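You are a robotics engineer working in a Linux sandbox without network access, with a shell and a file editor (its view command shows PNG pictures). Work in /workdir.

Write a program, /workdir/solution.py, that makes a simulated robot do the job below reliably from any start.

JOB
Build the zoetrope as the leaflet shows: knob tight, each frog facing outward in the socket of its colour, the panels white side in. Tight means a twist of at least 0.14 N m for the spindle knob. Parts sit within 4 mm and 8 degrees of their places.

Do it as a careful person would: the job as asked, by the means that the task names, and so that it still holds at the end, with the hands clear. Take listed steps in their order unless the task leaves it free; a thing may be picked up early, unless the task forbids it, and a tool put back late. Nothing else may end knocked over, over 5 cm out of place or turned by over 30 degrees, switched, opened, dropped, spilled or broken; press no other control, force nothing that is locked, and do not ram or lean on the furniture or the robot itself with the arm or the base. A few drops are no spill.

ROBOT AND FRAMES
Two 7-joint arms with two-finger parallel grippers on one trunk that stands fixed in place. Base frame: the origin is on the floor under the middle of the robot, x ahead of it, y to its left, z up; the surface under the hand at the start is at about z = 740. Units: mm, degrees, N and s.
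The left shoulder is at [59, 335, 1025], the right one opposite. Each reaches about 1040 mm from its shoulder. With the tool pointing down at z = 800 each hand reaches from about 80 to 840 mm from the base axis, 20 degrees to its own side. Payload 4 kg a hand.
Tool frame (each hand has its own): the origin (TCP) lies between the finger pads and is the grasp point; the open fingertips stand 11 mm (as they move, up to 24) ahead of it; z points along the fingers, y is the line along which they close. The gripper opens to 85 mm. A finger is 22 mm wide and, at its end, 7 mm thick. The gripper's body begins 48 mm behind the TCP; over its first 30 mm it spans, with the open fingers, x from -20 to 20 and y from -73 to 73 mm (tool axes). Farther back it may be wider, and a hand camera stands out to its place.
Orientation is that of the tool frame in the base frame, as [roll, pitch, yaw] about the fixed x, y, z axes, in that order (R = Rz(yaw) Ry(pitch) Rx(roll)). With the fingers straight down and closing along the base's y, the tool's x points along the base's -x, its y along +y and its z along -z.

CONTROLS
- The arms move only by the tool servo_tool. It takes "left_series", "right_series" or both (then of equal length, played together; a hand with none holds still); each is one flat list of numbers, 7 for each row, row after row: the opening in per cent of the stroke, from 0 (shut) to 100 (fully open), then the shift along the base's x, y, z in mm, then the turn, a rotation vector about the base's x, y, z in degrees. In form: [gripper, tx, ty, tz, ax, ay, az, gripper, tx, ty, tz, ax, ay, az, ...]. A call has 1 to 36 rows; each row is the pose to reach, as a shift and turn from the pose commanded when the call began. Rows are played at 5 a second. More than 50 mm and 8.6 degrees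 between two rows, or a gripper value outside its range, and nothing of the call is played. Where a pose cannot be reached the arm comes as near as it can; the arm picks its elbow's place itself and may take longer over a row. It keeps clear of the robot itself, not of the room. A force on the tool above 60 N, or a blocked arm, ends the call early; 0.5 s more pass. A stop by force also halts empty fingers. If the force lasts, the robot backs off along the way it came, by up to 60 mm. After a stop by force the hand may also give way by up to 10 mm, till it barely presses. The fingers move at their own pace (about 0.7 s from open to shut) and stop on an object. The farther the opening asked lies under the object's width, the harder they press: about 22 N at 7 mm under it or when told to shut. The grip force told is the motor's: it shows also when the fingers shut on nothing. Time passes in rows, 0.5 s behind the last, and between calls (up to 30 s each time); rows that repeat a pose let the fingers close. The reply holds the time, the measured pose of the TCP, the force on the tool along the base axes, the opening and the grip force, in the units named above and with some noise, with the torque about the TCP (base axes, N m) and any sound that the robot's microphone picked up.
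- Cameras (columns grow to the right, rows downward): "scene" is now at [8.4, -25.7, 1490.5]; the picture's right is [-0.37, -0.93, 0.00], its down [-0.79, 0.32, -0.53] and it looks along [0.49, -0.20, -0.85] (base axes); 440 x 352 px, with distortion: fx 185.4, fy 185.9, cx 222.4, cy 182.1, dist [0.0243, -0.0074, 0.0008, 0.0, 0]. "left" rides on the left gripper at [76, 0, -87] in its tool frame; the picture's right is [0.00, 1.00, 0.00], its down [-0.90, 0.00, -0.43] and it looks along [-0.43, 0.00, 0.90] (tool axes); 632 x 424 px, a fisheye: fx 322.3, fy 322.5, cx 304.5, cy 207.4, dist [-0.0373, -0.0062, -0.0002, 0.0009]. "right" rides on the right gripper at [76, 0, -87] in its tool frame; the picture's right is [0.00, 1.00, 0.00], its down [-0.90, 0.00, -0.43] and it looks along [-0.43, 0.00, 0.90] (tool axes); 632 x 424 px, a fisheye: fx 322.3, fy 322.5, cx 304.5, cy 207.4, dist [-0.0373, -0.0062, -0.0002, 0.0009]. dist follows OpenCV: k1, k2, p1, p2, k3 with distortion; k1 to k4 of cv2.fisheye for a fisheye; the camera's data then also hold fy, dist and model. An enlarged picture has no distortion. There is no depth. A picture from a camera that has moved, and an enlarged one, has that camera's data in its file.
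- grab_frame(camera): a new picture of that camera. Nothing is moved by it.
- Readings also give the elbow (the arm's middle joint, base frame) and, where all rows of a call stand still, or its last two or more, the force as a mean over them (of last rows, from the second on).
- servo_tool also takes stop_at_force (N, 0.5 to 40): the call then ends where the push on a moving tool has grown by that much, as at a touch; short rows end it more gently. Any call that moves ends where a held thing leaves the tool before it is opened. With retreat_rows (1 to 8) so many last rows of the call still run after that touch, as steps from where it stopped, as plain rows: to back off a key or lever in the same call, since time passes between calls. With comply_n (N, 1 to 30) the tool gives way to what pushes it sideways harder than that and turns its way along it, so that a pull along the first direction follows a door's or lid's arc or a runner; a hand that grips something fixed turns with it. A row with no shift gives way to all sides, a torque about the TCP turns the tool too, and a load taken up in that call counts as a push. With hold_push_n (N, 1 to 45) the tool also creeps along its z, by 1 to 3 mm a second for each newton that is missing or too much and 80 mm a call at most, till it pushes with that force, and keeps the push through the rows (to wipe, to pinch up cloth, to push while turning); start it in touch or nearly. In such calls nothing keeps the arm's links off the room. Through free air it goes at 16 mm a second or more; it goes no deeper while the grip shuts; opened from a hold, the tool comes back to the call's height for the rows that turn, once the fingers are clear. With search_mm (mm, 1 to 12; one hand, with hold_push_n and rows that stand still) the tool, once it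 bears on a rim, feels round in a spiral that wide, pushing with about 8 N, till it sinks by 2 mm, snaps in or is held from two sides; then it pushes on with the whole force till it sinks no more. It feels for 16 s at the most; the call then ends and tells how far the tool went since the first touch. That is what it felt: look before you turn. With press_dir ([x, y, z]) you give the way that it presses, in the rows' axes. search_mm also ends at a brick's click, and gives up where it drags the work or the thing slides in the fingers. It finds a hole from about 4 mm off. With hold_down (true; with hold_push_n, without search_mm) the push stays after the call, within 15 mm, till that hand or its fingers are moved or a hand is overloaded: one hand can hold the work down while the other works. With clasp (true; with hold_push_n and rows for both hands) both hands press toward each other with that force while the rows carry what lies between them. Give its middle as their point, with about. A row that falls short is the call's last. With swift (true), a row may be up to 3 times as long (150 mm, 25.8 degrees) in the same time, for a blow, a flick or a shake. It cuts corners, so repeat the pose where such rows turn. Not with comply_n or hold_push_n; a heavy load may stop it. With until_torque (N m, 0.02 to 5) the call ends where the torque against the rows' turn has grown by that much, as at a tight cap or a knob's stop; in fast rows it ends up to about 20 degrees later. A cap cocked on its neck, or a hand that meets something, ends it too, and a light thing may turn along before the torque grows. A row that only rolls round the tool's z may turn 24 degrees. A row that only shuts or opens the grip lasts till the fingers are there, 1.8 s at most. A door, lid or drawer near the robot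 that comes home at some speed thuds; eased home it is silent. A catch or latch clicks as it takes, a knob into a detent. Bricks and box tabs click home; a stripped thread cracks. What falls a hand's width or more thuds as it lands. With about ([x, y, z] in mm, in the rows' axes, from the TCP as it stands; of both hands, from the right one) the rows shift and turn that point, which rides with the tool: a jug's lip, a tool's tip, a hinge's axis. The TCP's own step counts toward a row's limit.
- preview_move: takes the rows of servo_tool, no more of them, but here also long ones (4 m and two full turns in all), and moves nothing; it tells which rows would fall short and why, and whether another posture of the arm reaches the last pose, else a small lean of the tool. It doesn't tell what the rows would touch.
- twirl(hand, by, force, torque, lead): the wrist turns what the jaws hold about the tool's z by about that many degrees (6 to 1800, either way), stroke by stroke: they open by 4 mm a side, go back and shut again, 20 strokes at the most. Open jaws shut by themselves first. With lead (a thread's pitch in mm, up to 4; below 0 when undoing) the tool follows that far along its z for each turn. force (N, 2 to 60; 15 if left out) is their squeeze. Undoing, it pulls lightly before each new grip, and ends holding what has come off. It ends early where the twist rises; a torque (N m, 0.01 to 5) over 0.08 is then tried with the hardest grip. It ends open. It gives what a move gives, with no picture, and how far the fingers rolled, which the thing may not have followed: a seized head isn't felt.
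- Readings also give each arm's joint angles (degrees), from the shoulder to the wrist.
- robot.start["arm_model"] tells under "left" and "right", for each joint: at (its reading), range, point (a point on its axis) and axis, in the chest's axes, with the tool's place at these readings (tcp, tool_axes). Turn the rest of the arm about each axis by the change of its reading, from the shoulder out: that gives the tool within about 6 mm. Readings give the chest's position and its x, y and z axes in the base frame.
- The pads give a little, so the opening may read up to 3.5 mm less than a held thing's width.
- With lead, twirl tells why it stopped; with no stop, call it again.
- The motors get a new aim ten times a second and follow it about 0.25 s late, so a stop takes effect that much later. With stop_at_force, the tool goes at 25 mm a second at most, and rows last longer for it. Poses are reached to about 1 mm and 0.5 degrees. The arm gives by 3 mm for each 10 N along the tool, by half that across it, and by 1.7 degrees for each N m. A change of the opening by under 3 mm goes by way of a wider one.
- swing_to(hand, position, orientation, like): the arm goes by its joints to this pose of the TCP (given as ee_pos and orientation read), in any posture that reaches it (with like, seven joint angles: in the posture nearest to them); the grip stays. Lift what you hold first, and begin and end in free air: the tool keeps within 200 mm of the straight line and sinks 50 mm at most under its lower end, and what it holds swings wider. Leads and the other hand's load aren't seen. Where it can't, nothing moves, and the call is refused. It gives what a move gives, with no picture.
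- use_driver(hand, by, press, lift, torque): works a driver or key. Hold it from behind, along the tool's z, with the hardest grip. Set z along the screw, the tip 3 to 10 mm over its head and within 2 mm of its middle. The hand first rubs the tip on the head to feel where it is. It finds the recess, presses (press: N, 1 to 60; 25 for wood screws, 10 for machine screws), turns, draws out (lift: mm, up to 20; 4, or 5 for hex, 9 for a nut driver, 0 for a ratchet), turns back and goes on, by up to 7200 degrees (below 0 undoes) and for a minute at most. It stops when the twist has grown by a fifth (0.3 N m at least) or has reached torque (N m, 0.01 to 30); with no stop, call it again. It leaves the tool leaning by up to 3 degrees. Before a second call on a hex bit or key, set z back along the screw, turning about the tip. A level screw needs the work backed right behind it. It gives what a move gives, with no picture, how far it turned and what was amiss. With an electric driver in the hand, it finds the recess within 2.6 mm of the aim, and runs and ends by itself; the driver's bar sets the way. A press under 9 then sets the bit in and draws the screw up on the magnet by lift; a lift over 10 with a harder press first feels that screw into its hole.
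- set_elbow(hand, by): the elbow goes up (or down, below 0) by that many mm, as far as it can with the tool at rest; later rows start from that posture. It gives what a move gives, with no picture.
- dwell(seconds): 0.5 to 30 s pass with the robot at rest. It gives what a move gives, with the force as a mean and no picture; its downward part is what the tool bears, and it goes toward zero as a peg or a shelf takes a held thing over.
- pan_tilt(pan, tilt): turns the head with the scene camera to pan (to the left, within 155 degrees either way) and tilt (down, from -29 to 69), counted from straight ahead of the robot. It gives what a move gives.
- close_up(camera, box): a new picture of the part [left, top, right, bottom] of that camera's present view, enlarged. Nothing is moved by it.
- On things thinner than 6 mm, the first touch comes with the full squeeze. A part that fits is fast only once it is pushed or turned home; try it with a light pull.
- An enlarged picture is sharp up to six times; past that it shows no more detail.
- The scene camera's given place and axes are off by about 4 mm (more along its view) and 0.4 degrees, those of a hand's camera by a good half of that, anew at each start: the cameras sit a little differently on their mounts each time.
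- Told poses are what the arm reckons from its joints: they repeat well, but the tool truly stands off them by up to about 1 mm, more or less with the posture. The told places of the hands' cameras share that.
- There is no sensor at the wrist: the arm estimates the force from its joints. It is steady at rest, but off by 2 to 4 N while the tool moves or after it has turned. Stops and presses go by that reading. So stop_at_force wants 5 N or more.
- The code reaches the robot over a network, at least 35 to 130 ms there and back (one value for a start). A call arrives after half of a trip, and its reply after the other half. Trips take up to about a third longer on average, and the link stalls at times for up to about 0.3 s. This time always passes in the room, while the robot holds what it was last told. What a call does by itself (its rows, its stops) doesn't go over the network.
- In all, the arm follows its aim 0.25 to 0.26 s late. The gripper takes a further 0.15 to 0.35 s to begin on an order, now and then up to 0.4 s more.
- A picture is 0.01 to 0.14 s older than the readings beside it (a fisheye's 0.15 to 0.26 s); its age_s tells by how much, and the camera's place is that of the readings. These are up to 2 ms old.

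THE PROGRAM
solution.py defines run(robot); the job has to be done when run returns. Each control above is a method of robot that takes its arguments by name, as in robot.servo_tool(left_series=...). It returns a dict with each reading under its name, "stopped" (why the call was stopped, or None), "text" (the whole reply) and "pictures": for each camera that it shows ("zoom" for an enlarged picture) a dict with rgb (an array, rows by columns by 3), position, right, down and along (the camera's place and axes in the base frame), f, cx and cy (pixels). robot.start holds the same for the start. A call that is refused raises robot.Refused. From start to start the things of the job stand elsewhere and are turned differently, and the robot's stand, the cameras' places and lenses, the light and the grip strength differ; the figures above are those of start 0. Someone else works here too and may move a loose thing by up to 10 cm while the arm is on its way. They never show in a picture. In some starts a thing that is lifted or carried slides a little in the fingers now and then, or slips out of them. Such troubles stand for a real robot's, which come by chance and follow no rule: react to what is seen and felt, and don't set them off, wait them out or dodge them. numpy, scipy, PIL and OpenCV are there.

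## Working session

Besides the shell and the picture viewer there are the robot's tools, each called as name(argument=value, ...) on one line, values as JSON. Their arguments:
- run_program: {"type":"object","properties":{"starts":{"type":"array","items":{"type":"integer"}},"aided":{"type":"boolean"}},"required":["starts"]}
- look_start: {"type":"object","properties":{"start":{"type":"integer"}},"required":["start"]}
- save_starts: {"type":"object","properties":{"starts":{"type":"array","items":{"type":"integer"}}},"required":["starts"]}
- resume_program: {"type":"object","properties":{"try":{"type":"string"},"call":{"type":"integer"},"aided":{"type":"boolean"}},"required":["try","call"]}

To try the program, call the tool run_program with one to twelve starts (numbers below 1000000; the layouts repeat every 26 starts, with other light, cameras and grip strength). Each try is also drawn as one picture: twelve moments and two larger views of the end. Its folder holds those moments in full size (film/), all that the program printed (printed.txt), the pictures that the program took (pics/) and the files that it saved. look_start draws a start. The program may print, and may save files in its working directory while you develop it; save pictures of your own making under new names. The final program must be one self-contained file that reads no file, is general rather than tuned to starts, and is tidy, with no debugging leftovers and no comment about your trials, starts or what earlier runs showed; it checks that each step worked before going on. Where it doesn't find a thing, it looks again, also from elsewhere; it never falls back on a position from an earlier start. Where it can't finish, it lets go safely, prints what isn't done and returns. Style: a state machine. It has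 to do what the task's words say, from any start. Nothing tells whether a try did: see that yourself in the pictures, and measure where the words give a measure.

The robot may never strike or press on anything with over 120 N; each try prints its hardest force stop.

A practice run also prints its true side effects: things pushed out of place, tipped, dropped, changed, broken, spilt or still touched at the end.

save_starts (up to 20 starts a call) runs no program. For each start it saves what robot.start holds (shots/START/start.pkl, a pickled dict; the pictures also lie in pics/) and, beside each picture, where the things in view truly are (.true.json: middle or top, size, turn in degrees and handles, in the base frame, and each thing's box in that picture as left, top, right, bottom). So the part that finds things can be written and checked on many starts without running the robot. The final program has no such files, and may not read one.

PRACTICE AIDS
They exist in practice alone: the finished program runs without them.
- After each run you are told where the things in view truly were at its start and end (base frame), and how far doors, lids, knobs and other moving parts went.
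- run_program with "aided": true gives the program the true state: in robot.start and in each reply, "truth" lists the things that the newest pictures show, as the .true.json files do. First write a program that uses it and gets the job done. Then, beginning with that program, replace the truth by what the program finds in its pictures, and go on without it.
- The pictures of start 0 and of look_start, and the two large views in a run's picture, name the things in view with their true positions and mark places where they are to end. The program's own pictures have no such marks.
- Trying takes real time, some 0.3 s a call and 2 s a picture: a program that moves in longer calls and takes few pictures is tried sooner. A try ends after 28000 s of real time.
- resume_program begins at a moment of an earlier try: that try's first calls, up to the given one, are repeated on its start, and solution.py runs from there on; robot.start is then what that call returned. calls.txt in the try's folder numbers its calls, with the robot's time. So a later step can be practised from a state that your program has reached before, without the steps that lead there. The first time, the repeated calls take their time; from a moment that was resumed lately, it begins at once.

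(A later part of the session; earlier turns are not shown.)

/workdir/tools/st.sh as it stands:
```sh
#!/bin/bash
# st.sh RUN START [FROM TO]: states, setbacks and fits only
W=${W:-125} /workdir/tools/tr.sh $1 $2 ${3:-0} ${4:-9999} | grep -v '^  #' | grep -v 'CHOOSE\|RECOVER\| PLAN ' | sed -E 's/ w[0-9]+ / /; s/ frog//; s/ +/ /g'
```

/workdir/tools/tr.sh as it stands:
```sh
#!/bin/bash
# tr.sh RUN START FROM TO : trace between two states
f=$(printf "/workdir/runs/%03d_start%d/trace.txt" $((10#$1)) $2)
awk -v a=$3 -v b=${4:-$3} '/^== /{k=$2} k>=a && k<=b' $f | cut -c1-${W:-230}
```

run_program(starts=[1,4,5,10,16,18,20,23,24,12], aided=true)

```text
start 1: the program ran to its end; ended at 1423 s after 775 calls; force stops 0; side effects: none; picture: runs/022_start1/film.png
truly, at the start (base frame, mm): zoetrope foot middle [573.0, -94.0, 781.0], turned 103.0 degrees; zoetrope platter middle [581.0, -414.0, 771.0], turned -92.0 degrees; hopping frog middle [649.0, 67.0, 761.0], turned -148.0 degrees; drum panel middle [422.0, 310.0, 801.0], turned -90.0 degrees; hopping frog middle [415.0, -53.0, 767.0], turned -16.0 degrees; drum panel middle [460.0, 310.0, 801.0], turned -90.0 degrees; hopping frog middle [717.0, 166.0, 773.0], turned -94.0 degrees; drum panel middle [498.0, 310.0, 801.0], turned -90.0 degrees; hopping frog middle [413.0, 181.0, 788.0], turned 71.0 degrees; drum panel middle [536.0, 310.0, 801.0], turned -90.0 degrees; hopping frog middle [552.0, 62.0, 754.0], turned -105.0 degrees; drum panel middle [574.0, 310.0, 801.0], turned -90.0 degrees; drum panel middle [612.0, 310.0, 801.0], turned -90.0 degrees; hopping frog middle [494.0, 194.0, 781.0], turned -90.0 degrees; drum panel middle [650.0, 310.0, 801.0], turned -90.0 degrees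; hopping frog middle [440.0, 66.0, 764.0], turned -20.0 degrees
truly, at the end (base frame, mm): zoetrope foot middle [573.0, -94.0, 781.0], turned 103.0 degrees; zoetrope platter middle [573.0, -94.0, 792.0], turned -156.0 degrees; hopping frog middle [547.0, -34.0, 799.0], turned -156.0 degrees; drum panel middle [672.0, -132.0, 828.0], turned 69.0 degrees; hopping frog middle [511.0, -70.0, 805.0], turned -111.0 degrees; drum panel middle [670.0, -51.0, 828.0], turned 114.0 degrees; hopping frog middle [512.0, -121.0, 811.0], turned -65.0 degrees; drum panel middle [612.0, 5.0, 828.0], turned 159.0 degrees; hopping frog middle [549.0, -156.0, 815.0], turned -22.0 degrees; drum panel middle [531.0, 3.0, 828.0], turned -156.0 degrees; hopping frog middle [600.0, -154.0, 817.0], turned 24.0 degrees; drum panel middle [616.0, -191.0, 828.0], turned 24.0 degrees; hopping frog middle [634.0, -118.0, 814.0], turned 69.0 degrees; drum panel middle [474.0, -55.0, 828.0], turned -111.0 degrees; hopping frog middle [633.0, -68.0, 808.0], turned 114.0 degrees; drum panel middle [476.0, -136.0, 828.0], turned -66.0 degrees
18 fitted loca:platter loca:platter loca:platter loca:platter loca:platter rele:p4 inse:p6 rele:p7 loca:p7

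start 4: the program ran to its end; ended at 1612 s after 910 calls; force stops 0; side effects: zoe frog blue on the floor; picture: runs/022_start4/film.png
truly, at the start (base frame, mm): zoetrope foot middle [576.0, -28.0, 781.0], turned 98.0 degrees; zoetrope platter middle [592.0, -386.0, 771.0], turned 87.0 degrees; hopping frog middle [783.0, 363.0, 761.0], turned 27.0 degrees; drum panel middle [422.0, 360.0, 801.0], turned -90.0 degrees; hopping frog middle [571.0, 458.0, 767.0], turned -65.0 degrees; drum panel middle [460.0, 360.0, 801.0], turned -90.0 degrees; hopping frog middle [427.0, 5.0, 773.0], turned -10.0 degrees; drum panel middle [498.0, 360.0, 801.0], turned -90.0 degrees; hopping frog middle [561.0, 275.0, 788.0], turned 177.0 degrees; drum panel middle [536.0, 360.0, 801.0], turned -90.0 degrees; hopping frog middle [426.0, -133.0, 779.0], turned 131.0 degrees; drum panel middle [574.0, 360.0, 801.0], turned -90.0 degrees; hopping frog middle [385.0, 333.0, 776.0], turned 79.0 degrees; drum panel middle [612.0, 360.0, 801.0], turned -90.0 degrees; hopping frog middle [369.0, 124.0, 770.0], turned -161.0 degrees; drum panel middle [650.0, 360.0, 801.0], turned -90.0 degrees
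truly, at the end (base frame, mm): zoetrope foot middle [576.0, -28.0, 781.0], turned 98.0 degrees; zoetrope platter middle [576.0, -28.0, 792.0], turned -72.0 degrees; hopping frog middle [513.0, -49.0, 799.0], turned -72.0 degrees; drum panel middle [623.0, 67.0, 828.0], turned 154.0 degrees; hopping frog middle [546.0, -87.0, 805.0], turned -26.0 degrees; drum panel middle [542.0, 73.0, 828.0], turned -161.0 degrees; hopping frog middle [597.0, -91.0, 811.0], turned 18.0 degrees; drum panel middle [481.0, 20.0, 828.0], turned -116.0 degrees; hopping frog middle [635.0, -57.0, 815.0], turned 64.0 degrees; drum panel middle [676.0, 6.0, 828.0], turned 109.0 degrees; hopping frog middle [638.0, -7.0, 817.0], turned 109.0 degrees; drum panel middle [670.0, -75.0, 828.0], turned 64.0 degrees; hopping frog middle [-3.0, 819.0, 21.0], turned -172.0 degrees; drum panel middle [475.0, -61.0, 828.0], turned -71.0 degrees; hopping frog middle [555.0, 34.0, 808.0], turned -162.0 degrees; drum panel middle [609.0, -128.0, 828.0], turned 19.0 degrees
17 fitted carr:orange pick:blue sear:blue sear:blue sear:blue

start 5: the program ran to its end; ended at 1652 s after 881 calls; force stops 0; side effects: none; picture: runs/022_start5/film.png
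truly, at the start (base frame, mm): zoetrope foot middle [505.0, -233.0, 781.0], turned -85.0 degrees; zoetrope platter middle [554.0, -658.0, 771.0], turned -20.0 degrees; hopping frog middle [548.0, -121.0, 757.0], turned -64.0 degrees; drum panel middle [322.0, 160.0, 801.0], turned -90.0 degrees; hopping frog middle [395.0, 238.0, 767.0], turned 40.0 degrees; drum panel middle [360.0, 160.0, 801.0], turned -90.0 degrees; hopping frog middle [646.0, 19.0, 773.0], turned -76.0 degrees; drum panel middle [398.0, 160.0, 801.0], turned -90.0 degrees; hopping frog middle [276.0, -179.0, 777.0], turned -72.0 degrees; drum panel middle [436.0, 160.0, 801.0], turned -90.0 degrees; hopping frog middle [285.0, 64.0, 779.0], turned -85.0 degrees; drum panel middle [474.0, 160.0, 801.0], turned -90.0 degrees; hopping frog middle [306.0, 251.0, 776.0], turned 111.0 degrees; drum panel middle [512.0, 160.0, 801.0], turned -90.0 degrees; hopping frog middle [356.0, -344.0, 770.0], turned 120.0 degrees; drum panel middle [550.0, 160.0, 801.0], turned -90.0 degrees
truly, at the end (base frame, mm): zoetrope foot middle [505.0, -233.0, 781.0], turned -85.0 degrees; zoetrope platter middle [505.0, -233.0, 792.0], turned -108.0 degrees; hopping frog middle [443.0, -212.0, 799.0], turned -108.0 degrees; drum panel middle [401.0, 10.0, 760.0], turned -85.0 degrees; hopping frog middle [446.0, -263.0, 805.0], turned -63.0 degrees; drum panel middle [405.0, -200.0, 828.0], turned -108.0 degrees; hopping frog middle [485.0, -296.0, 811.0], turned -18.0 degrees; drum panel middle [538.0, -132.0, 828.0], turned 162.0 degrees; hopping frog middle [535.0, -292.0, 815.0], turned 27.0 degrees; drum panel middle [457.0, -138.0, 828.0], turned -153.0 degrees; hopping frog middle [568.0, -253.0, 817.0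], turned 72.0 degrees; drum panel middle [411.0, -281.0, 828.0], turned -63.0 degrees; hopping frog middle [564.0, -203.0, 814.0], turned 117.0 degrees; drum panel middle [473.0, -332.0, 828.0], turned -18.0 degrees; hopping frog middle [525.0, -171.0, 808.0], turned 162.0 degrees; drum panel middle [553.0, -327.0, 828.0], turned 27.0 degrees
17 fitted inse:pink loca:blue carr:p1 rele:p7 pick:p1 loca:p1 loca:p1 plan:p1 plan:p1 plan:p1 plan:p1

start 10: the program ran to its end; ended at 1211 s after 698 calls; force stops 0; side effects: none; picture: runs/022_start10/film.png
truly, at the start (base frame, mm): zoetrope foot middle [441.0, -246.0, 781.0], turned 88.0 degrees; zoetrope platter middle [484.0, -642.0, 771.0], turned 63.0 degrees; hopping frog middle [562.0, -76.0, 761.0], turned -113.0 degrees; drum panel middle [322.0, 160.0, 801.0], turned -90.0 degrees; hopping frog middle [339.0, 248.0, 767.0], turned -58.0 degrees; drum panel middle [360.0, 160.0, 801.0], turned -90.0 degrees; hopping frog middle [503.0, 237.0, 773.0], turned -77.0 degrees; drum panel middle [398.0, 160.0, 801.0], turned -90.0 degrees; hopping frog middle [436.0, -109.0, 777.0], turned -139.0 degrees; drum panel middle [436.0, 160.0, 801.0], turned -90.0 degrees; hopping frog middle [309.0, -202.0, 779.0], turned -179.0 degrees; drum panel middle [474.0, 160.0, 801.0], turned -90.0 degrees; hopping frog middle [329.0, -25.0, 787.0], turned 151.0 degrees; drum panel middle [512.0, 160.0, 801.0], turned -90.0 degrees; hopping frog middle [358.0, 47.0, 781.0], turned 7.0 degrees; drum panel middle [550.0, 160.0, 801.0], turned -90.0 degrees
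truly, at the end (base frame, mm): zoetrope foot middle [441.0, -246.0, 781.0], turned 88.0 degrees; zoetrope platter middle [441.0, -246.0, 792.0], turned 63.0 degrees; hopping frog middle [499.0, -276.0, 799.0], turned 63.0 degrees; drum panel middle [535.0, -295.0, 828.0], turned 63.0 degrees; hopping frog middle [504.0, -226.0, 805.0], turned 108.0 degrees; drum panel middle [542.0, -214.0, 828.0], turned 108.0 degrees; hopping frog middle [471.0, -187.0, 811.0], turned 153.0 degrees; drum panel middle [489.0, -152.0, 828.0], turned 153.0 degrees; hopping frog middle [421.0, -183.0, 815.0], turned -162.0 degrees; drum panel middle [408.0, -145.0, 828.0], turned -162.0 degrees; hopping frog middle [382.0, -216.0, 817.0], turned -117.0 degrees; drum panel middle [346.0, -197.0, 828.0], turned -117.0 degrees; hopping frog middle [378.0, -266.0, 814.0], turned -73.0 degrees; drum panel middle [340.0, -278.0, 828.0], turned -72.0 degrees; hopping frog middle [411.0, -304.0, 808.0], turned -27.0 degrees; drum panel middle [392.0, -340.0, 828.0], turned -27.0 degrees
18 fitted loca:green

start 16: the program ran to its end; ended at 1262 s after 712 calls; force stops 0; side effects: none; picture: runs/022_start16/film.png
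truly, at the start (base frame, mm): zoetrope foot middle [331.0, -235.0, 781.0], turned -165.0 degrees; zoetrope platter middle [356.0, -657.0, 771.0], turned -68.0 degrees; hopping frog middle [461.0, 256.0, 761.0], turned 75.0 degrees; drum panel middle [272.0, 160.0, 801.0], turned -90.0 degrees; hopping frog middle [312.0, -81.0, 767.0], turned 161.0 degrees; drum panel middle [310.0, 160.0, 801.0], turned -90.0 degrees; hopping frog middle [580.0, 208.0, 773.0], turned 32.0 degrees; drum panel middle [348.0, 160.0, 801.0], turned -90.0 degrees; hopping frog middle [256.0, 40.0, 788.0], turned -15.0 degrees; drum panel middle [386.0, 160.0, 801.0], turned -90.0 degrees; hopping frog middle [579.0, 75.0, 779.0], turned 128.0 degrees; drum panel middle [424.0, 160.0, 801.0], turned -90.0 degrees; hopping frog middle [494.0, 38.0, 787.0], turned 61.0 degrees; drum panel middle [462.0, 160.0, 801.0], turned -90.0 degrees; hopping frog middle [511.0, -122.0, 770.0], turned 157.0 degrees; drum panel middle [500.0, 160.0, 801.0], turned -90.0 degrees
truly, at the end (base frame, mm): zoetrope foot middle [331.0, -235.0, 781.0], turned -165.0 degrees; zoetrope platter middle [331.0, -235.0, 792.0], turned -69.0 degrees; hopping frog middle [505.0, 317.0, 757.0], turned 131.0 degrees; drum panel middle [428.0, -277.0, 828.0], turned 66.0 degrees; hopping frog middle [304.0, -296.0, 805.0], turned -25.0 degrees; drum panel middle [232.0, -273.0, 828.0], turned -69.0 degrees; hopping frog middle [355.0, -297.0, 811.0], turned 21.0 degrees; drum panel middle [374.0, -138.0, 828.0], turned 156.0 degrees; hopping frog middle [392.0, -262.0, 815.0], turned 66.0 degrees; drum panel middle [293.0, -136.0, 828.0], turned -159.0 degrees; hopping frog middle [393.0, -211.0, 817.0],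 turned 111.0 degrees; drum panel middle [234.0, -192.0, 828.0], turned -114.0 degrees; hopping frog middle [357.0, -175.0, 814.0], turned 156.0 degrees; drum panel middle [430.0, -196.0, 828.0], turned 111.0 degrees; hopping frog middle [307.0, -174.0, 808.0], turned -159.0 degrees; drum panel middle [370.0, -334.0, 828.0], turned 21.0 degrees
17 fitted pick:red loca:red pick:red pick:red pick:red pick:red pick:red pick:red

start 18: the program ran to its end; ended at 1406 s after 761 calls; force stops 0; side effects: none; picture: runs/022_start18/film.png
truly, at the start (base frame, mm): zoetrope foot middle [500.0, -118.0, 781.0], turned -13.0 degrees; zoetrope platter middle [432.0, -441.0, 771.0], turned -155.0 degrees; hopping frog middle [328.0, -4.0, 761.0], turned -26.0 degrees; drum panel middle [370.0, 317.0, 801.0], turned -90.0 degrees; hopping frog middle [613.0, 26.0, 767.0], turned 74.0 degrees; drum panel middle [408.0, 317.0, 801.0], turned -90.0 degrees; hopping frog middle [671.0, 184.0, 773.0], turned -65.0 degrees; drum panel middle [446.0, 317.0, 801.0], turned -90.0 degrees; hopping frog middle [338.0, 116.0, 777.0], turned 54.0 degrees; drum panel middle [484.0, 317.0, 801.0], turned -90.0 degrees; hopping frog middle [349.0, 392.0, 779.0], turned 142.0 degrees; drum panel middle [522.0, 317.0, 801.0], turned -90.0 degrees; hopping frog middle [549.0, -7.0, 761.0], turned 73.0 degrees; drum panel middle [560.0, 317.0, 801.0], turned -90.0 degrees; hopping frog middle [646.0, -65.0, 770.0], turned -56.0 degrees; drum panel middle [598.0, 317.0, 801.0], turned -90.0 degrees
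truly, at the end (base frame, mm): zoetrope foot middle [500.0, -118.0, 781.0], turned -13.0 degrees; zoetrope platter middle [500.0, -118.0, 792.0], turned -175.0 degrees; hopping frog middle [495.0, -52.0, 799.0], turned -175.0 degrees; drum panel middle [491.0, -12.0, 828.0], turned -175.0 degrees; hopping frog middle [449.0, -75.0, 805.0], turned -131.0 degrees; drum panel middle [581.0, -186.0, 828.0], turned 50.0 degrees; hopping frog middle [434.0, -123.0, 811.0], turned -85.0 degrees; drum panel middle [606.0, -109.0, 828.0], turned 95.0 degrees; hopping frog middle [457.0, -168.0, 815.0], turned -40.0 degrees; drum panel middle [568.0, -37.0, 828.0], turned 140.0 degrees; hopping frog middle [505.0, -184.0, 817.0], turned 5.0 degrees; drum panel middle [419.0, -49.0, 828.0], turned -130.0 degrees; hopping frog middle [550.0, -160.0, 814.0], turned 50.0 degrees; drum panel middle [509.0, -224.0, 828.0], turned 5.0 degrees; hopping frog middle [565.0, -113.0, 808.0], turned 94.0 degrees; drum panel middle [394.0, -126.0, 828.0], turned -85.0 degrees
18 fitted inse:teal inse:p6

start 20: the program ran to its end; ended at 1524 s after 944 calls; force stops 0; side effects: none; picture: runs/022_start20/film.png
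truly, at the start (base frame, mm): zoetrope foot middle [428.0, -110.0, 781.0], turned -113.0 degrees; zoetrope platter middle [375.0, -506.0, 771.0], turned -162.0 degrees; hopping frog middle [211.0, 313.0, 761.0], turned -15.0 degrees; drum panel middle [251.0, 297.0, 801.0], turned -89.0 degrees; hopping frog middle [221.0, -62.0, 767.0], turned -74.0 degrees; drum panel middle [289.0, 298.0, 801.0], turned -89.0 degrees; hopping frog middle [386.0, 94.0, 784.0], turned -128.0 degrees; drum panel middle [327.0, 298.0, 801.0], turned -89.0 degrees; hopping frog middle [258.0, 3.0, 777.0], turned 146.0 degrees; drum panel middle [365.0, 299.0, 801.0], turned -89.0 degrees; hopping frog middle [601.0, 299.0, 779.0], turned 27.0 degrees; drum panel middle [403.0, 299.0, 801.0], turned -89.0 degrees; hopping frog middle [436.0, 176.0, 787.0], turned -14.0 degrees; drum panel middle [441.0, 300.0, 801.0], turned -89.0 degrees; hopping frog middle [249.0, 177.0, 781.0], turned 71.0 degrees; drum panel middle [479.0, 300.0, 801.0], turned -89.0 degrees
truly, at the end (base frame, mm): zoetrope foot middle [428.0, -110.0, 781.0], turned -114.0 degrees; zoetrope platter middle [428.0, -110.0, 792.0], turned -159.0 degrees; hopping frog middle [404.0, -49.0, 799.0], turned -159.0 degrees; drum panel middle [390.0, -11.0, 828.0], turned -159.0 degrees; hopping frog middle [367.0, -83.0, 805.0], turned -115.0 degrees; drum panel middle [331.0, -67.0, 828.0], turned -114.0 degrees; hopping frog middle [365.0, -134.0, 811.0], turned -70.0 degrees; drum panel middle [523.0, -153.0, 828.0], turned 66.0 degrees; hopping frog middle [400.0, -171.0, 815.0], turned -25.0 degrees; drum panel middle [329.0, -148.0, 828.0], turned -69.0 degrees; hopping frog middle [451.0, -172.0, 817.0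], turned 20.0 degrees; drum panel middle [384.0, -207.0, 828.0], turned -24.0 degrees; hopping frog middle [487.0, -137.0, 814.0], turned 66.0 degrees; drum panel middle [527.0, -73.0, 828.0], turned 111.0 degrees; hopping frog middle [488.0, -87.0, 808.0], turned 110.0 degrees; drum panel middle [472.0, -12.0, 828.0], turned 156.0 degrees
17 fitted inse:yellow inse:yellow inse:yellow loca:teal rele:p5 carr:p8 carr:p8 carr:p8 carr:p8 carr:p8 carr:p8 carr:p8

start 23: the program ran to its end; ended at 457 s after 290 calls; force stops 0; side effects: zoe knob on the floor; picture: runs/022_start23/film.png
truly, at the start (base frame, mm): zoetrope foot middle [402.0, -150.0, 781.0], turned -1.0 degrees; zoetrope platter middle [437.0, -526.0, 771.0], turned -88.0 degrees; hopping frog middle [416.0, -5.0, 761.0], turned 175.0 degrees; drum panel middle [276.0, 275.0, 801.0], turned -90.0 degrees; hopping frog middle [255.0, 83.0, 778.0], turned 69.0 degrees; drum panel middle [314.0, 275.0, 801.0], turned -90.0 degrees; hopping frog middle [374.0, -57.0, 758.0], turned -105.0 degrees; drum panel middle [352.0, 275.0, 801.0], turned -90.0 degrees; hopping frog middle [612.0, 293.0, 777.0], turned -175.0 degrees; drum panel middle [390.0, 275.0, 801.0], turned -90.0 degrees; hopping frog middle [277.0, -130.0, 779.0], turned 70.0 degrees; drum panel middle [428.0, 275.0, 801.0], turned -90.0 degrees; hopping frog middle [616.0, 164.0, 776.0], turned -148.0 degrees; drum panel middle [466.0, 275.0, 801.0], turned -90.0 degrees; hopping frog middle [412.0, 348.0, 770.0], turned 151.0 degrees; drum panel middle [504.0, 275.0, 801.0], turned -90.0 degrees
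truly, at the end (base frame, mm): zoetrope foot middle [402.0, -150.0, 781.0], turned -1.0 degrees; zoetrope platter middle [402.0, -150.0, 792.0], turned -88.0 degrees; hopping frog middle [416.0, -5.0, 761.0], turned 175.0 degrees; drum panel middle [276.0, 275.0, 801.0], turned -90.0 degrees; hopping frog middle [255.0, 83.0, 778.0], turned 69.0 degrees; drum panel middle [314.0, 275.0, 801.0], turned -90.0 degrees; hopping frog middle [544.0, 10.0, 755.0], turned -107.0 degrees; drum panel middle [352.0, 275.0, 801.0], turned -90.0 degrees; hopping frog middle [612.0, 293.0, 777.0], turned -175.0 degrees; drum panel middle [390.0, 275.0, 801.0], turned -90.0 degrees; hopping frog middle [287.0, 136.0, 790.0], turned 70.0 degrees; drum panel middle [428.0, 275.0, 801.0], turned -90.0 degrees; hopping frog middle [616.0, 164.0, 776.0], turned -148.0 degrees; drum panel middle [466.0, 275.0, 801.0], turned -90.0 degrees; hopping frog middle [412.0, 348.0, 770.0], turned 151.0 degrees; drum panel middle [504.0, 275.0, 801.0], turned -90.0 degrees
1 fitted set_:knob loca:knob sear:knob sear:knob

start 24: the program ran to its end; ended at 1879 s after 1031 calls; force stops 0; side effects: none; picture: runs/022_start24/film.png
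truly, at the start (base frame, mm): zoetrope foot middle [515.0, -255.0, 781.0], turned -94.0 degrees; zoetrope platter middle [395.0, -567.0, 771.0], turned 120.0 degrees; hopping frog middle [548.0, -88.0, 761.0], turned -2.0 degrees; drum panel middle [322.0, 160.0, 801.0], turned -90.0 degrees; hopping frog middle [330.0, -223.0, 756.0], turned -169.0 degrees; drum panel middle [360.0, 160.0, 801.0], turned -90.0 degrees; hopping frog middle [661.0, 125.0, 773.0], turned -54.0 degrees; drum panel middle [398.0, 160.0, 801.0], turned -90.0 degrees; hopping frog middle [348.0, -301.0, 758.0], turned 0.0 degrees; drum panel middle [436.0, 160.0, 801.0], turned -90.0 degrees; hopping frog middle [327.0, -348.0, 752.0], turned -169.0 degrees; drum panel middle [474.0, 160.0, 801.0], turned -90.0 degrees; hopping frog middle [317.0, 256.0, 776.0], turned -98.0 degrees; drum panel middle [512.0, 160.0, 801.0], turned -90.0 degrees; hopping frog middle [334.0, -183.0, 753.0], turned 144.0 degrees; drum panel middle [550.0, 160.0, 801.0], turned -90.0 degrees
truly, at the end (base frame, mm): zoetrope foot middle [514.0, -255.0, 781.0], turned -94.0 degrees; zoetrope platter middle [514.0, -255.0, 792.0], turned 75.0 degrees; hopping frog middle [578.0, -271.0, 799.0], turned 75.0 degrees; drum panel middle [617.0, -282.0, 828.0], turned 75.0 degrees; hopping frog middle [572.0, -221.0, 805.0], turned 119.0 degrees; drum panel middle [606.0, -201.0, 828.0], turned 120.0 degrees; hopping frog middle [532.0, -190.0, 811.0], turned 165.0 degrees; drum panel middle [542.0, -152.0, 828.0], turned 165.0 degrees; hopping frog middle [481.0, -197.0, 815.0], turned -150.0 degrees; drum panel middle [461.0, -163.0, 828.0], turned -150.0 degrees; hopping frog middle [451.0, -238.0,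 817.0], turned -106.0 degrees; drum panel middle [412.0, -227.0, 828.0], turned -105.0 degrees; hopping frog middle [458.0, -287.0, 814.0], turned -59.0 degrees; drum panel middle [423.0, -307.0, 828.0], turned -60.0 degrees; hopping frog middle [498.0, -317.0, 808.0], turned -15.0 degrees; drum panel middle [487.0, -357.0, 828.0], turned -15.0 degrees
18 fitted pick:knob loca:knob inse:orange inse:orange rele:orange loca:orange loca:yellow inse:p7 inse:p7

start 12: the program ran to its end; ended at 1341 s after 746 calls; force stops 0; side effects: none; picture: runs/022_start12/film.png
truly, at the start (base frame, mm): zoetrope foot middle [585.0, -85.0, 781.0], turned -106.0 degrees; zoetrope platter middle [532.0, -429.0, 771.0], turned 59.0 degrees; hopping frog middle [735.0, 364.0, 761.0], turned 32.0 degrees; drum panel middle [422.0, 310.0, 801.0], turned -90.0 degrees; hopping frog middle [449.0, 403.0, 767.0], turned 60.0 degrees; drum panel middle [460.0, 310.0, 801.0], turned -90.0 degrees; hopping frog middle [431.0, 50.0, 773.0], turned -96.0 degrees; drum panel middle [498.0, 310.0, 801.0], turned -90.0 degrees; hopping frog middle [731.0, 273.0, 777.0], turned -116.0 degrees; drum panel middle [536.0, 310.0, 801.0], turned -90.0 degrees; hopping frog middle [546.0, 80.0, 779.0], turned -174.0 degrees; drum panel middle [574.0, 310.0, 801.0], turned -90.0 degrees; hopping frog middle [560.0, 407.0, 776.0], turned 125.0 degrees; drum panel middle [612.0, 310.0, 801.0], turned -90.0 degrees; hopping frog middle [726.0, 183.0, 770.0], turned 99.0 degrees; drum panel middle [650.0, 310.0, 801.0], turned -90.0 degrees
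truly, at the end (base frame, mm): zoetrope foot middle [585.0, -85.0, 781.0], turned -106.0 degrees; zoetrope platter middle [585.0, -85.0, 792.0], turned -73.0 degrees; hopping frog middle [522.0, -104.0, 799.0], turned -73.0 degrees; drum panel middle [687.0, -54.0, 828.0], turned 107.0 degrees; hopping frog middle [553.0, -144.0, 805.0], turned -29.0 degrees; drum panel middle [636.0, 9.0, 828.0], turned 152.0 degrees; hopping frog middle [604.0, -149.0, 811.0], turned 16.0 degrees; drum panel middle [555.0, 17.0, 828.0], turned -163.0 degrees; hopping frog middle [644.0, -116.0, 815.0], turned 62.0 degrees; drum panel middle [679.0, -135.0, 828.0], turned 62.0 degrees; hopping frog middle [649.0, -66.0, 817.0], turned 107.0 degrees; drum panel middle [492.0, -34.0, 828.0], turned -118.0 degrees; hopping frog middle [616.0, -27.0, 814.0], turned 152.0 degrees; drum panel middle [616.0, -186.0, 828.0], turned 17.0 degrees; hopping frog middle [567.0, -23.0, 808.0], turned -164.0 degrees; drum panel middle [484.0, -115.0, 828.0], turned -73.0 degrees
18 fitted inse:yellow inse:teal
```

```bash
cd /workdir; for s in 4 23 16; do echo "#### $s"; W=160 tools/st.sh 22 $s | grep -B4 '^!!' | head -48; done
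```

```text
#### 4
== 30 LOCATE orange left t520.1 [571.4 459.8 740.0] y-155.0 t0.0 m0.81 
== 32 PICK orange left t536.8 [571.9 458.9 740.0] y-154.7 t0.0 m1.01 c2.1 st1 spin0.0
 refit m1.03 d[-1.4 -0.3 0. ] r[ 0. -0.1 -0.2] tip [-1.4 -0.3 0. ]
== 33 CARRY orange left t555.1 [570.5 458.5 740.0] y-154.5 t0.1 m1.01 
!! carry: the left arm stopped in row 16 (left hand): the held thing left the tool; the commanded pose is now the measured one
--
 refit m0.93 d[-0.5 -0.1 0.1] r[-0.1 0.1 -0.1] tip [-0.4 0.1 0.1]
== 82 LOCATE blue left t958.4 [388.7 332.9 740.0] y-10.7 t0.0 m0.93 
== 84 PICK blue left t972.4 [386.7 332.5 740.0] y-11.1 t0.0 m0.94 c8.8 st5 spin0.0
 refit m0.92 d[-0.7 -0.4 0. ] r[-0. 0. -0.3] tip [-0.7 -0.4 0. ]
!! pick: the blue does not come free
== 86 SEARCH blue left t996.7 None m0.00 
!! search: the blue is nowhere to be seen
== 88 SEARCH blue left t1064.8 None m0.00 
!! search: the blue is nowhere to be seen
== 90 SEARCH blue left t1125.6 None m0.00 
!! search: the blue is nowhere to be seen
--
 refit m0.61 d[ 0.1 -0.2 -0.1] r[-0.1 0.5 -0.2] tip [ 0.9 -0.1 -0.1]
 refit m0.74 d[-0.1 -0.5 -1.2] r[-0. -0.1 0. ] tip [-0.2 -0.4 -1.2]
 refit m0.72 d[ 0.3 -0.2 -0.6] r[0.7 0.3 0.3] tip [ 0.8 -1.3 -0.6]
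== 155 FINISH left t1604.2 
!! Not done: blue.
#### 23
== 20 LOCATE knob right t209.9 [262.8 -438.6 751.0] y-0.0 t0.0 m0.69 
== 22 PICK knob right t215.1 [263.1 -438.8 750.6] y0.0 t0.0 m0.69 c50.7 stNone spin0.0
 refit m0.67 d[-2.4 -0.4 -0. ] r[ 0. 0.1 -0.1] tip [-2.4 -0.4 -0. ]
== 23 SET_ASIDE knob right t231.0 [260.7 -438.4 750.6] y0.1 t0.1 m0.69 
!! set_aside: the right arm stopped in row 9 (right hand): the held thing left the tool; the commanded pose is now the measured one
== 25 SEARCH knob right t236.1 None m0.00 
== 27 LOCATE knob right t301.5 [549.8 2.3 756.7] y-121.6 t90.0 m0.28 
!! locate: the knob is not where it was
== 29 SEARCH knob right t315.0 None m0.10 
!! search: the knob is nowhere to be seen
== 31 SEARCH knob right t382.4 None m0.10 
!! search: the knob is nowhere to be seen
== 34 INSPECT right t448.9 
== 36 FINISH right t453.0 
!! Not done: knob, red, orange frog, yellow frog, green frog, teal frog, blue frog, purple frog, pink frog, panel 1, panel 2, panel 3, panel 4, panel 5, pa
#### 16
 refit m1.02 d[0. 0.3 0.4] r[-0.6 -0.3 1.9] tip [-0.1 0.7 0.4]
== 33 LOCATE red left t485.9 [460.7 255.8 740.0] y-14.8 t0.0 m0.92 
== 35 PICK red left t492.5 [461.2 255.2 740.0] y-14.4 t0.0 m0.95 c12.8 st0 spin0.0
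 refit m1.00 d[-0.4 0.4 0. ] r[-0.1 -0.1 -0.3] tip [-0.5 0.4 0. ]
!! pick: the fingers shut to 0 mm, which is not the red
== 38 LOCATE red left t507.4 [461.4 254.6 740.0] y-14.0 t0.1 m0.95 
!! locate: the red is not where it was
--
 refit m1.00 d[0.1 0.1 0. ] r[-0.2 0.8 -0.1] tip [0.9 0.3 0. ]
== 62 LOCATE red left t654.2 [488.4 303.2 751.4] y-117.0 t98.5 m0.95 
== 64 PICK red left t669.9 [486.2 301.1 760.6] y-111.5 t98.8 m0.92 c30.6 stNone spin0.0
 refit m0.95 d[-0.3 -1.1 0.1] r[ 0. 0.1 -0.8] tip [-0.3 -0.7 0.1]
!! pick: the fingers met something on the way to the red
--
 refit m1.01 d[-0.2 0.1 0.1] r[ 0.6 0.2 -0.3] tip [-0. -0.3 0.1]
== 81 LOCATE red left t772.4 [482.7 306.5 751.6] y-97.1 t96.4 m0.92 
== 83 PICK red left t780.8 [486.4 302.9 760.3] y-113.5 t98.2 m0.93 c30.6 stNone spin0.0
 refit m0.95 d[-1.4 0.8 0.1] r[-0. 0.1 -0. ] tip [-1.4 0.9 0.1]
!! pick: the fingers met something on the way to the red
== 86 LOCATE red left t799.4 [486.0 301.3 760.2] y-113.2 t98.1 m0.93 
== 88 PICK red left t803.0 [486.6 301.2 760.5] y-111.2 t98.5 m0.93 c30.6 stNone spin0.0
 refit m0.95 d[0.3 0.1 0.1] r[0.1 0.1 0. ] tip [0.3 0.1 0.1]
!! pick: the fingers met something on the way to the red
== 91 LOCATE red left t815.9 [486.9 301.3 760.3] y-111.3 t98.4 m0.93 
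== 93 PICK red left t819.5 [487.1 302.1 760.4] y-113.2 t98.4 m0.91 c30.6 stNone spin0.0
 refit m0.95 d[0.2 0.1 0.1] r[ 0. 0.1 -0. ] tip [0.2 0.2 0.1]
!! pick: the fingers met something on the way to the red
== 96 LOCATE red left t831.1 [487.4 302.1 760.3] y-113.1 t98.3 m0.91 
== 98 PICK red left t834.7 [486.3 302.5 759.3] y-82.8 t95.6 m0.93 c30.7 stNone spin0.0
 refit m0.95 d[ 0.1 -0.4 0.1] r[0. 0.1 0.1] tip [ 0.1 -0.5 0.1]
!! pick: the fingers met something on the way to the red
== 101 LOCATE red left t846.4 [486.1 302.9 759.1] y-82.7 t95.6 m0.93 
== 103 PICK red left t849.8 [486.3 302.6 759.3] y-83.0 t95.7 m0.93 c30.7 stNone spin0.0
 refit m0.96 d[ 0.3 -0.3 0.1] r[0. 0.1 0.1] tip [ 0.2 -0.4 0.1]
!! pick: the fingers met something on the way to the red
--
 refit m0.69 d[ 0.5 -0.2 1.2] r[ 0.4 0.6 -0. ] tip [ 1.5 -0.9 1.1]
 refit m0.66 d[ 0. -0.8 -1.2] r[-0.3 0. 0.2] tip [ 0. -0.4 -1.2]
 refit m0.76 d[ 0. -0.5 -0.6] r[ 0.4 0.2 -0. ] tip [ 0.3 -1.1 -0.6]
== 166 FINISH right t1255.1 
!! Not done: red.
```

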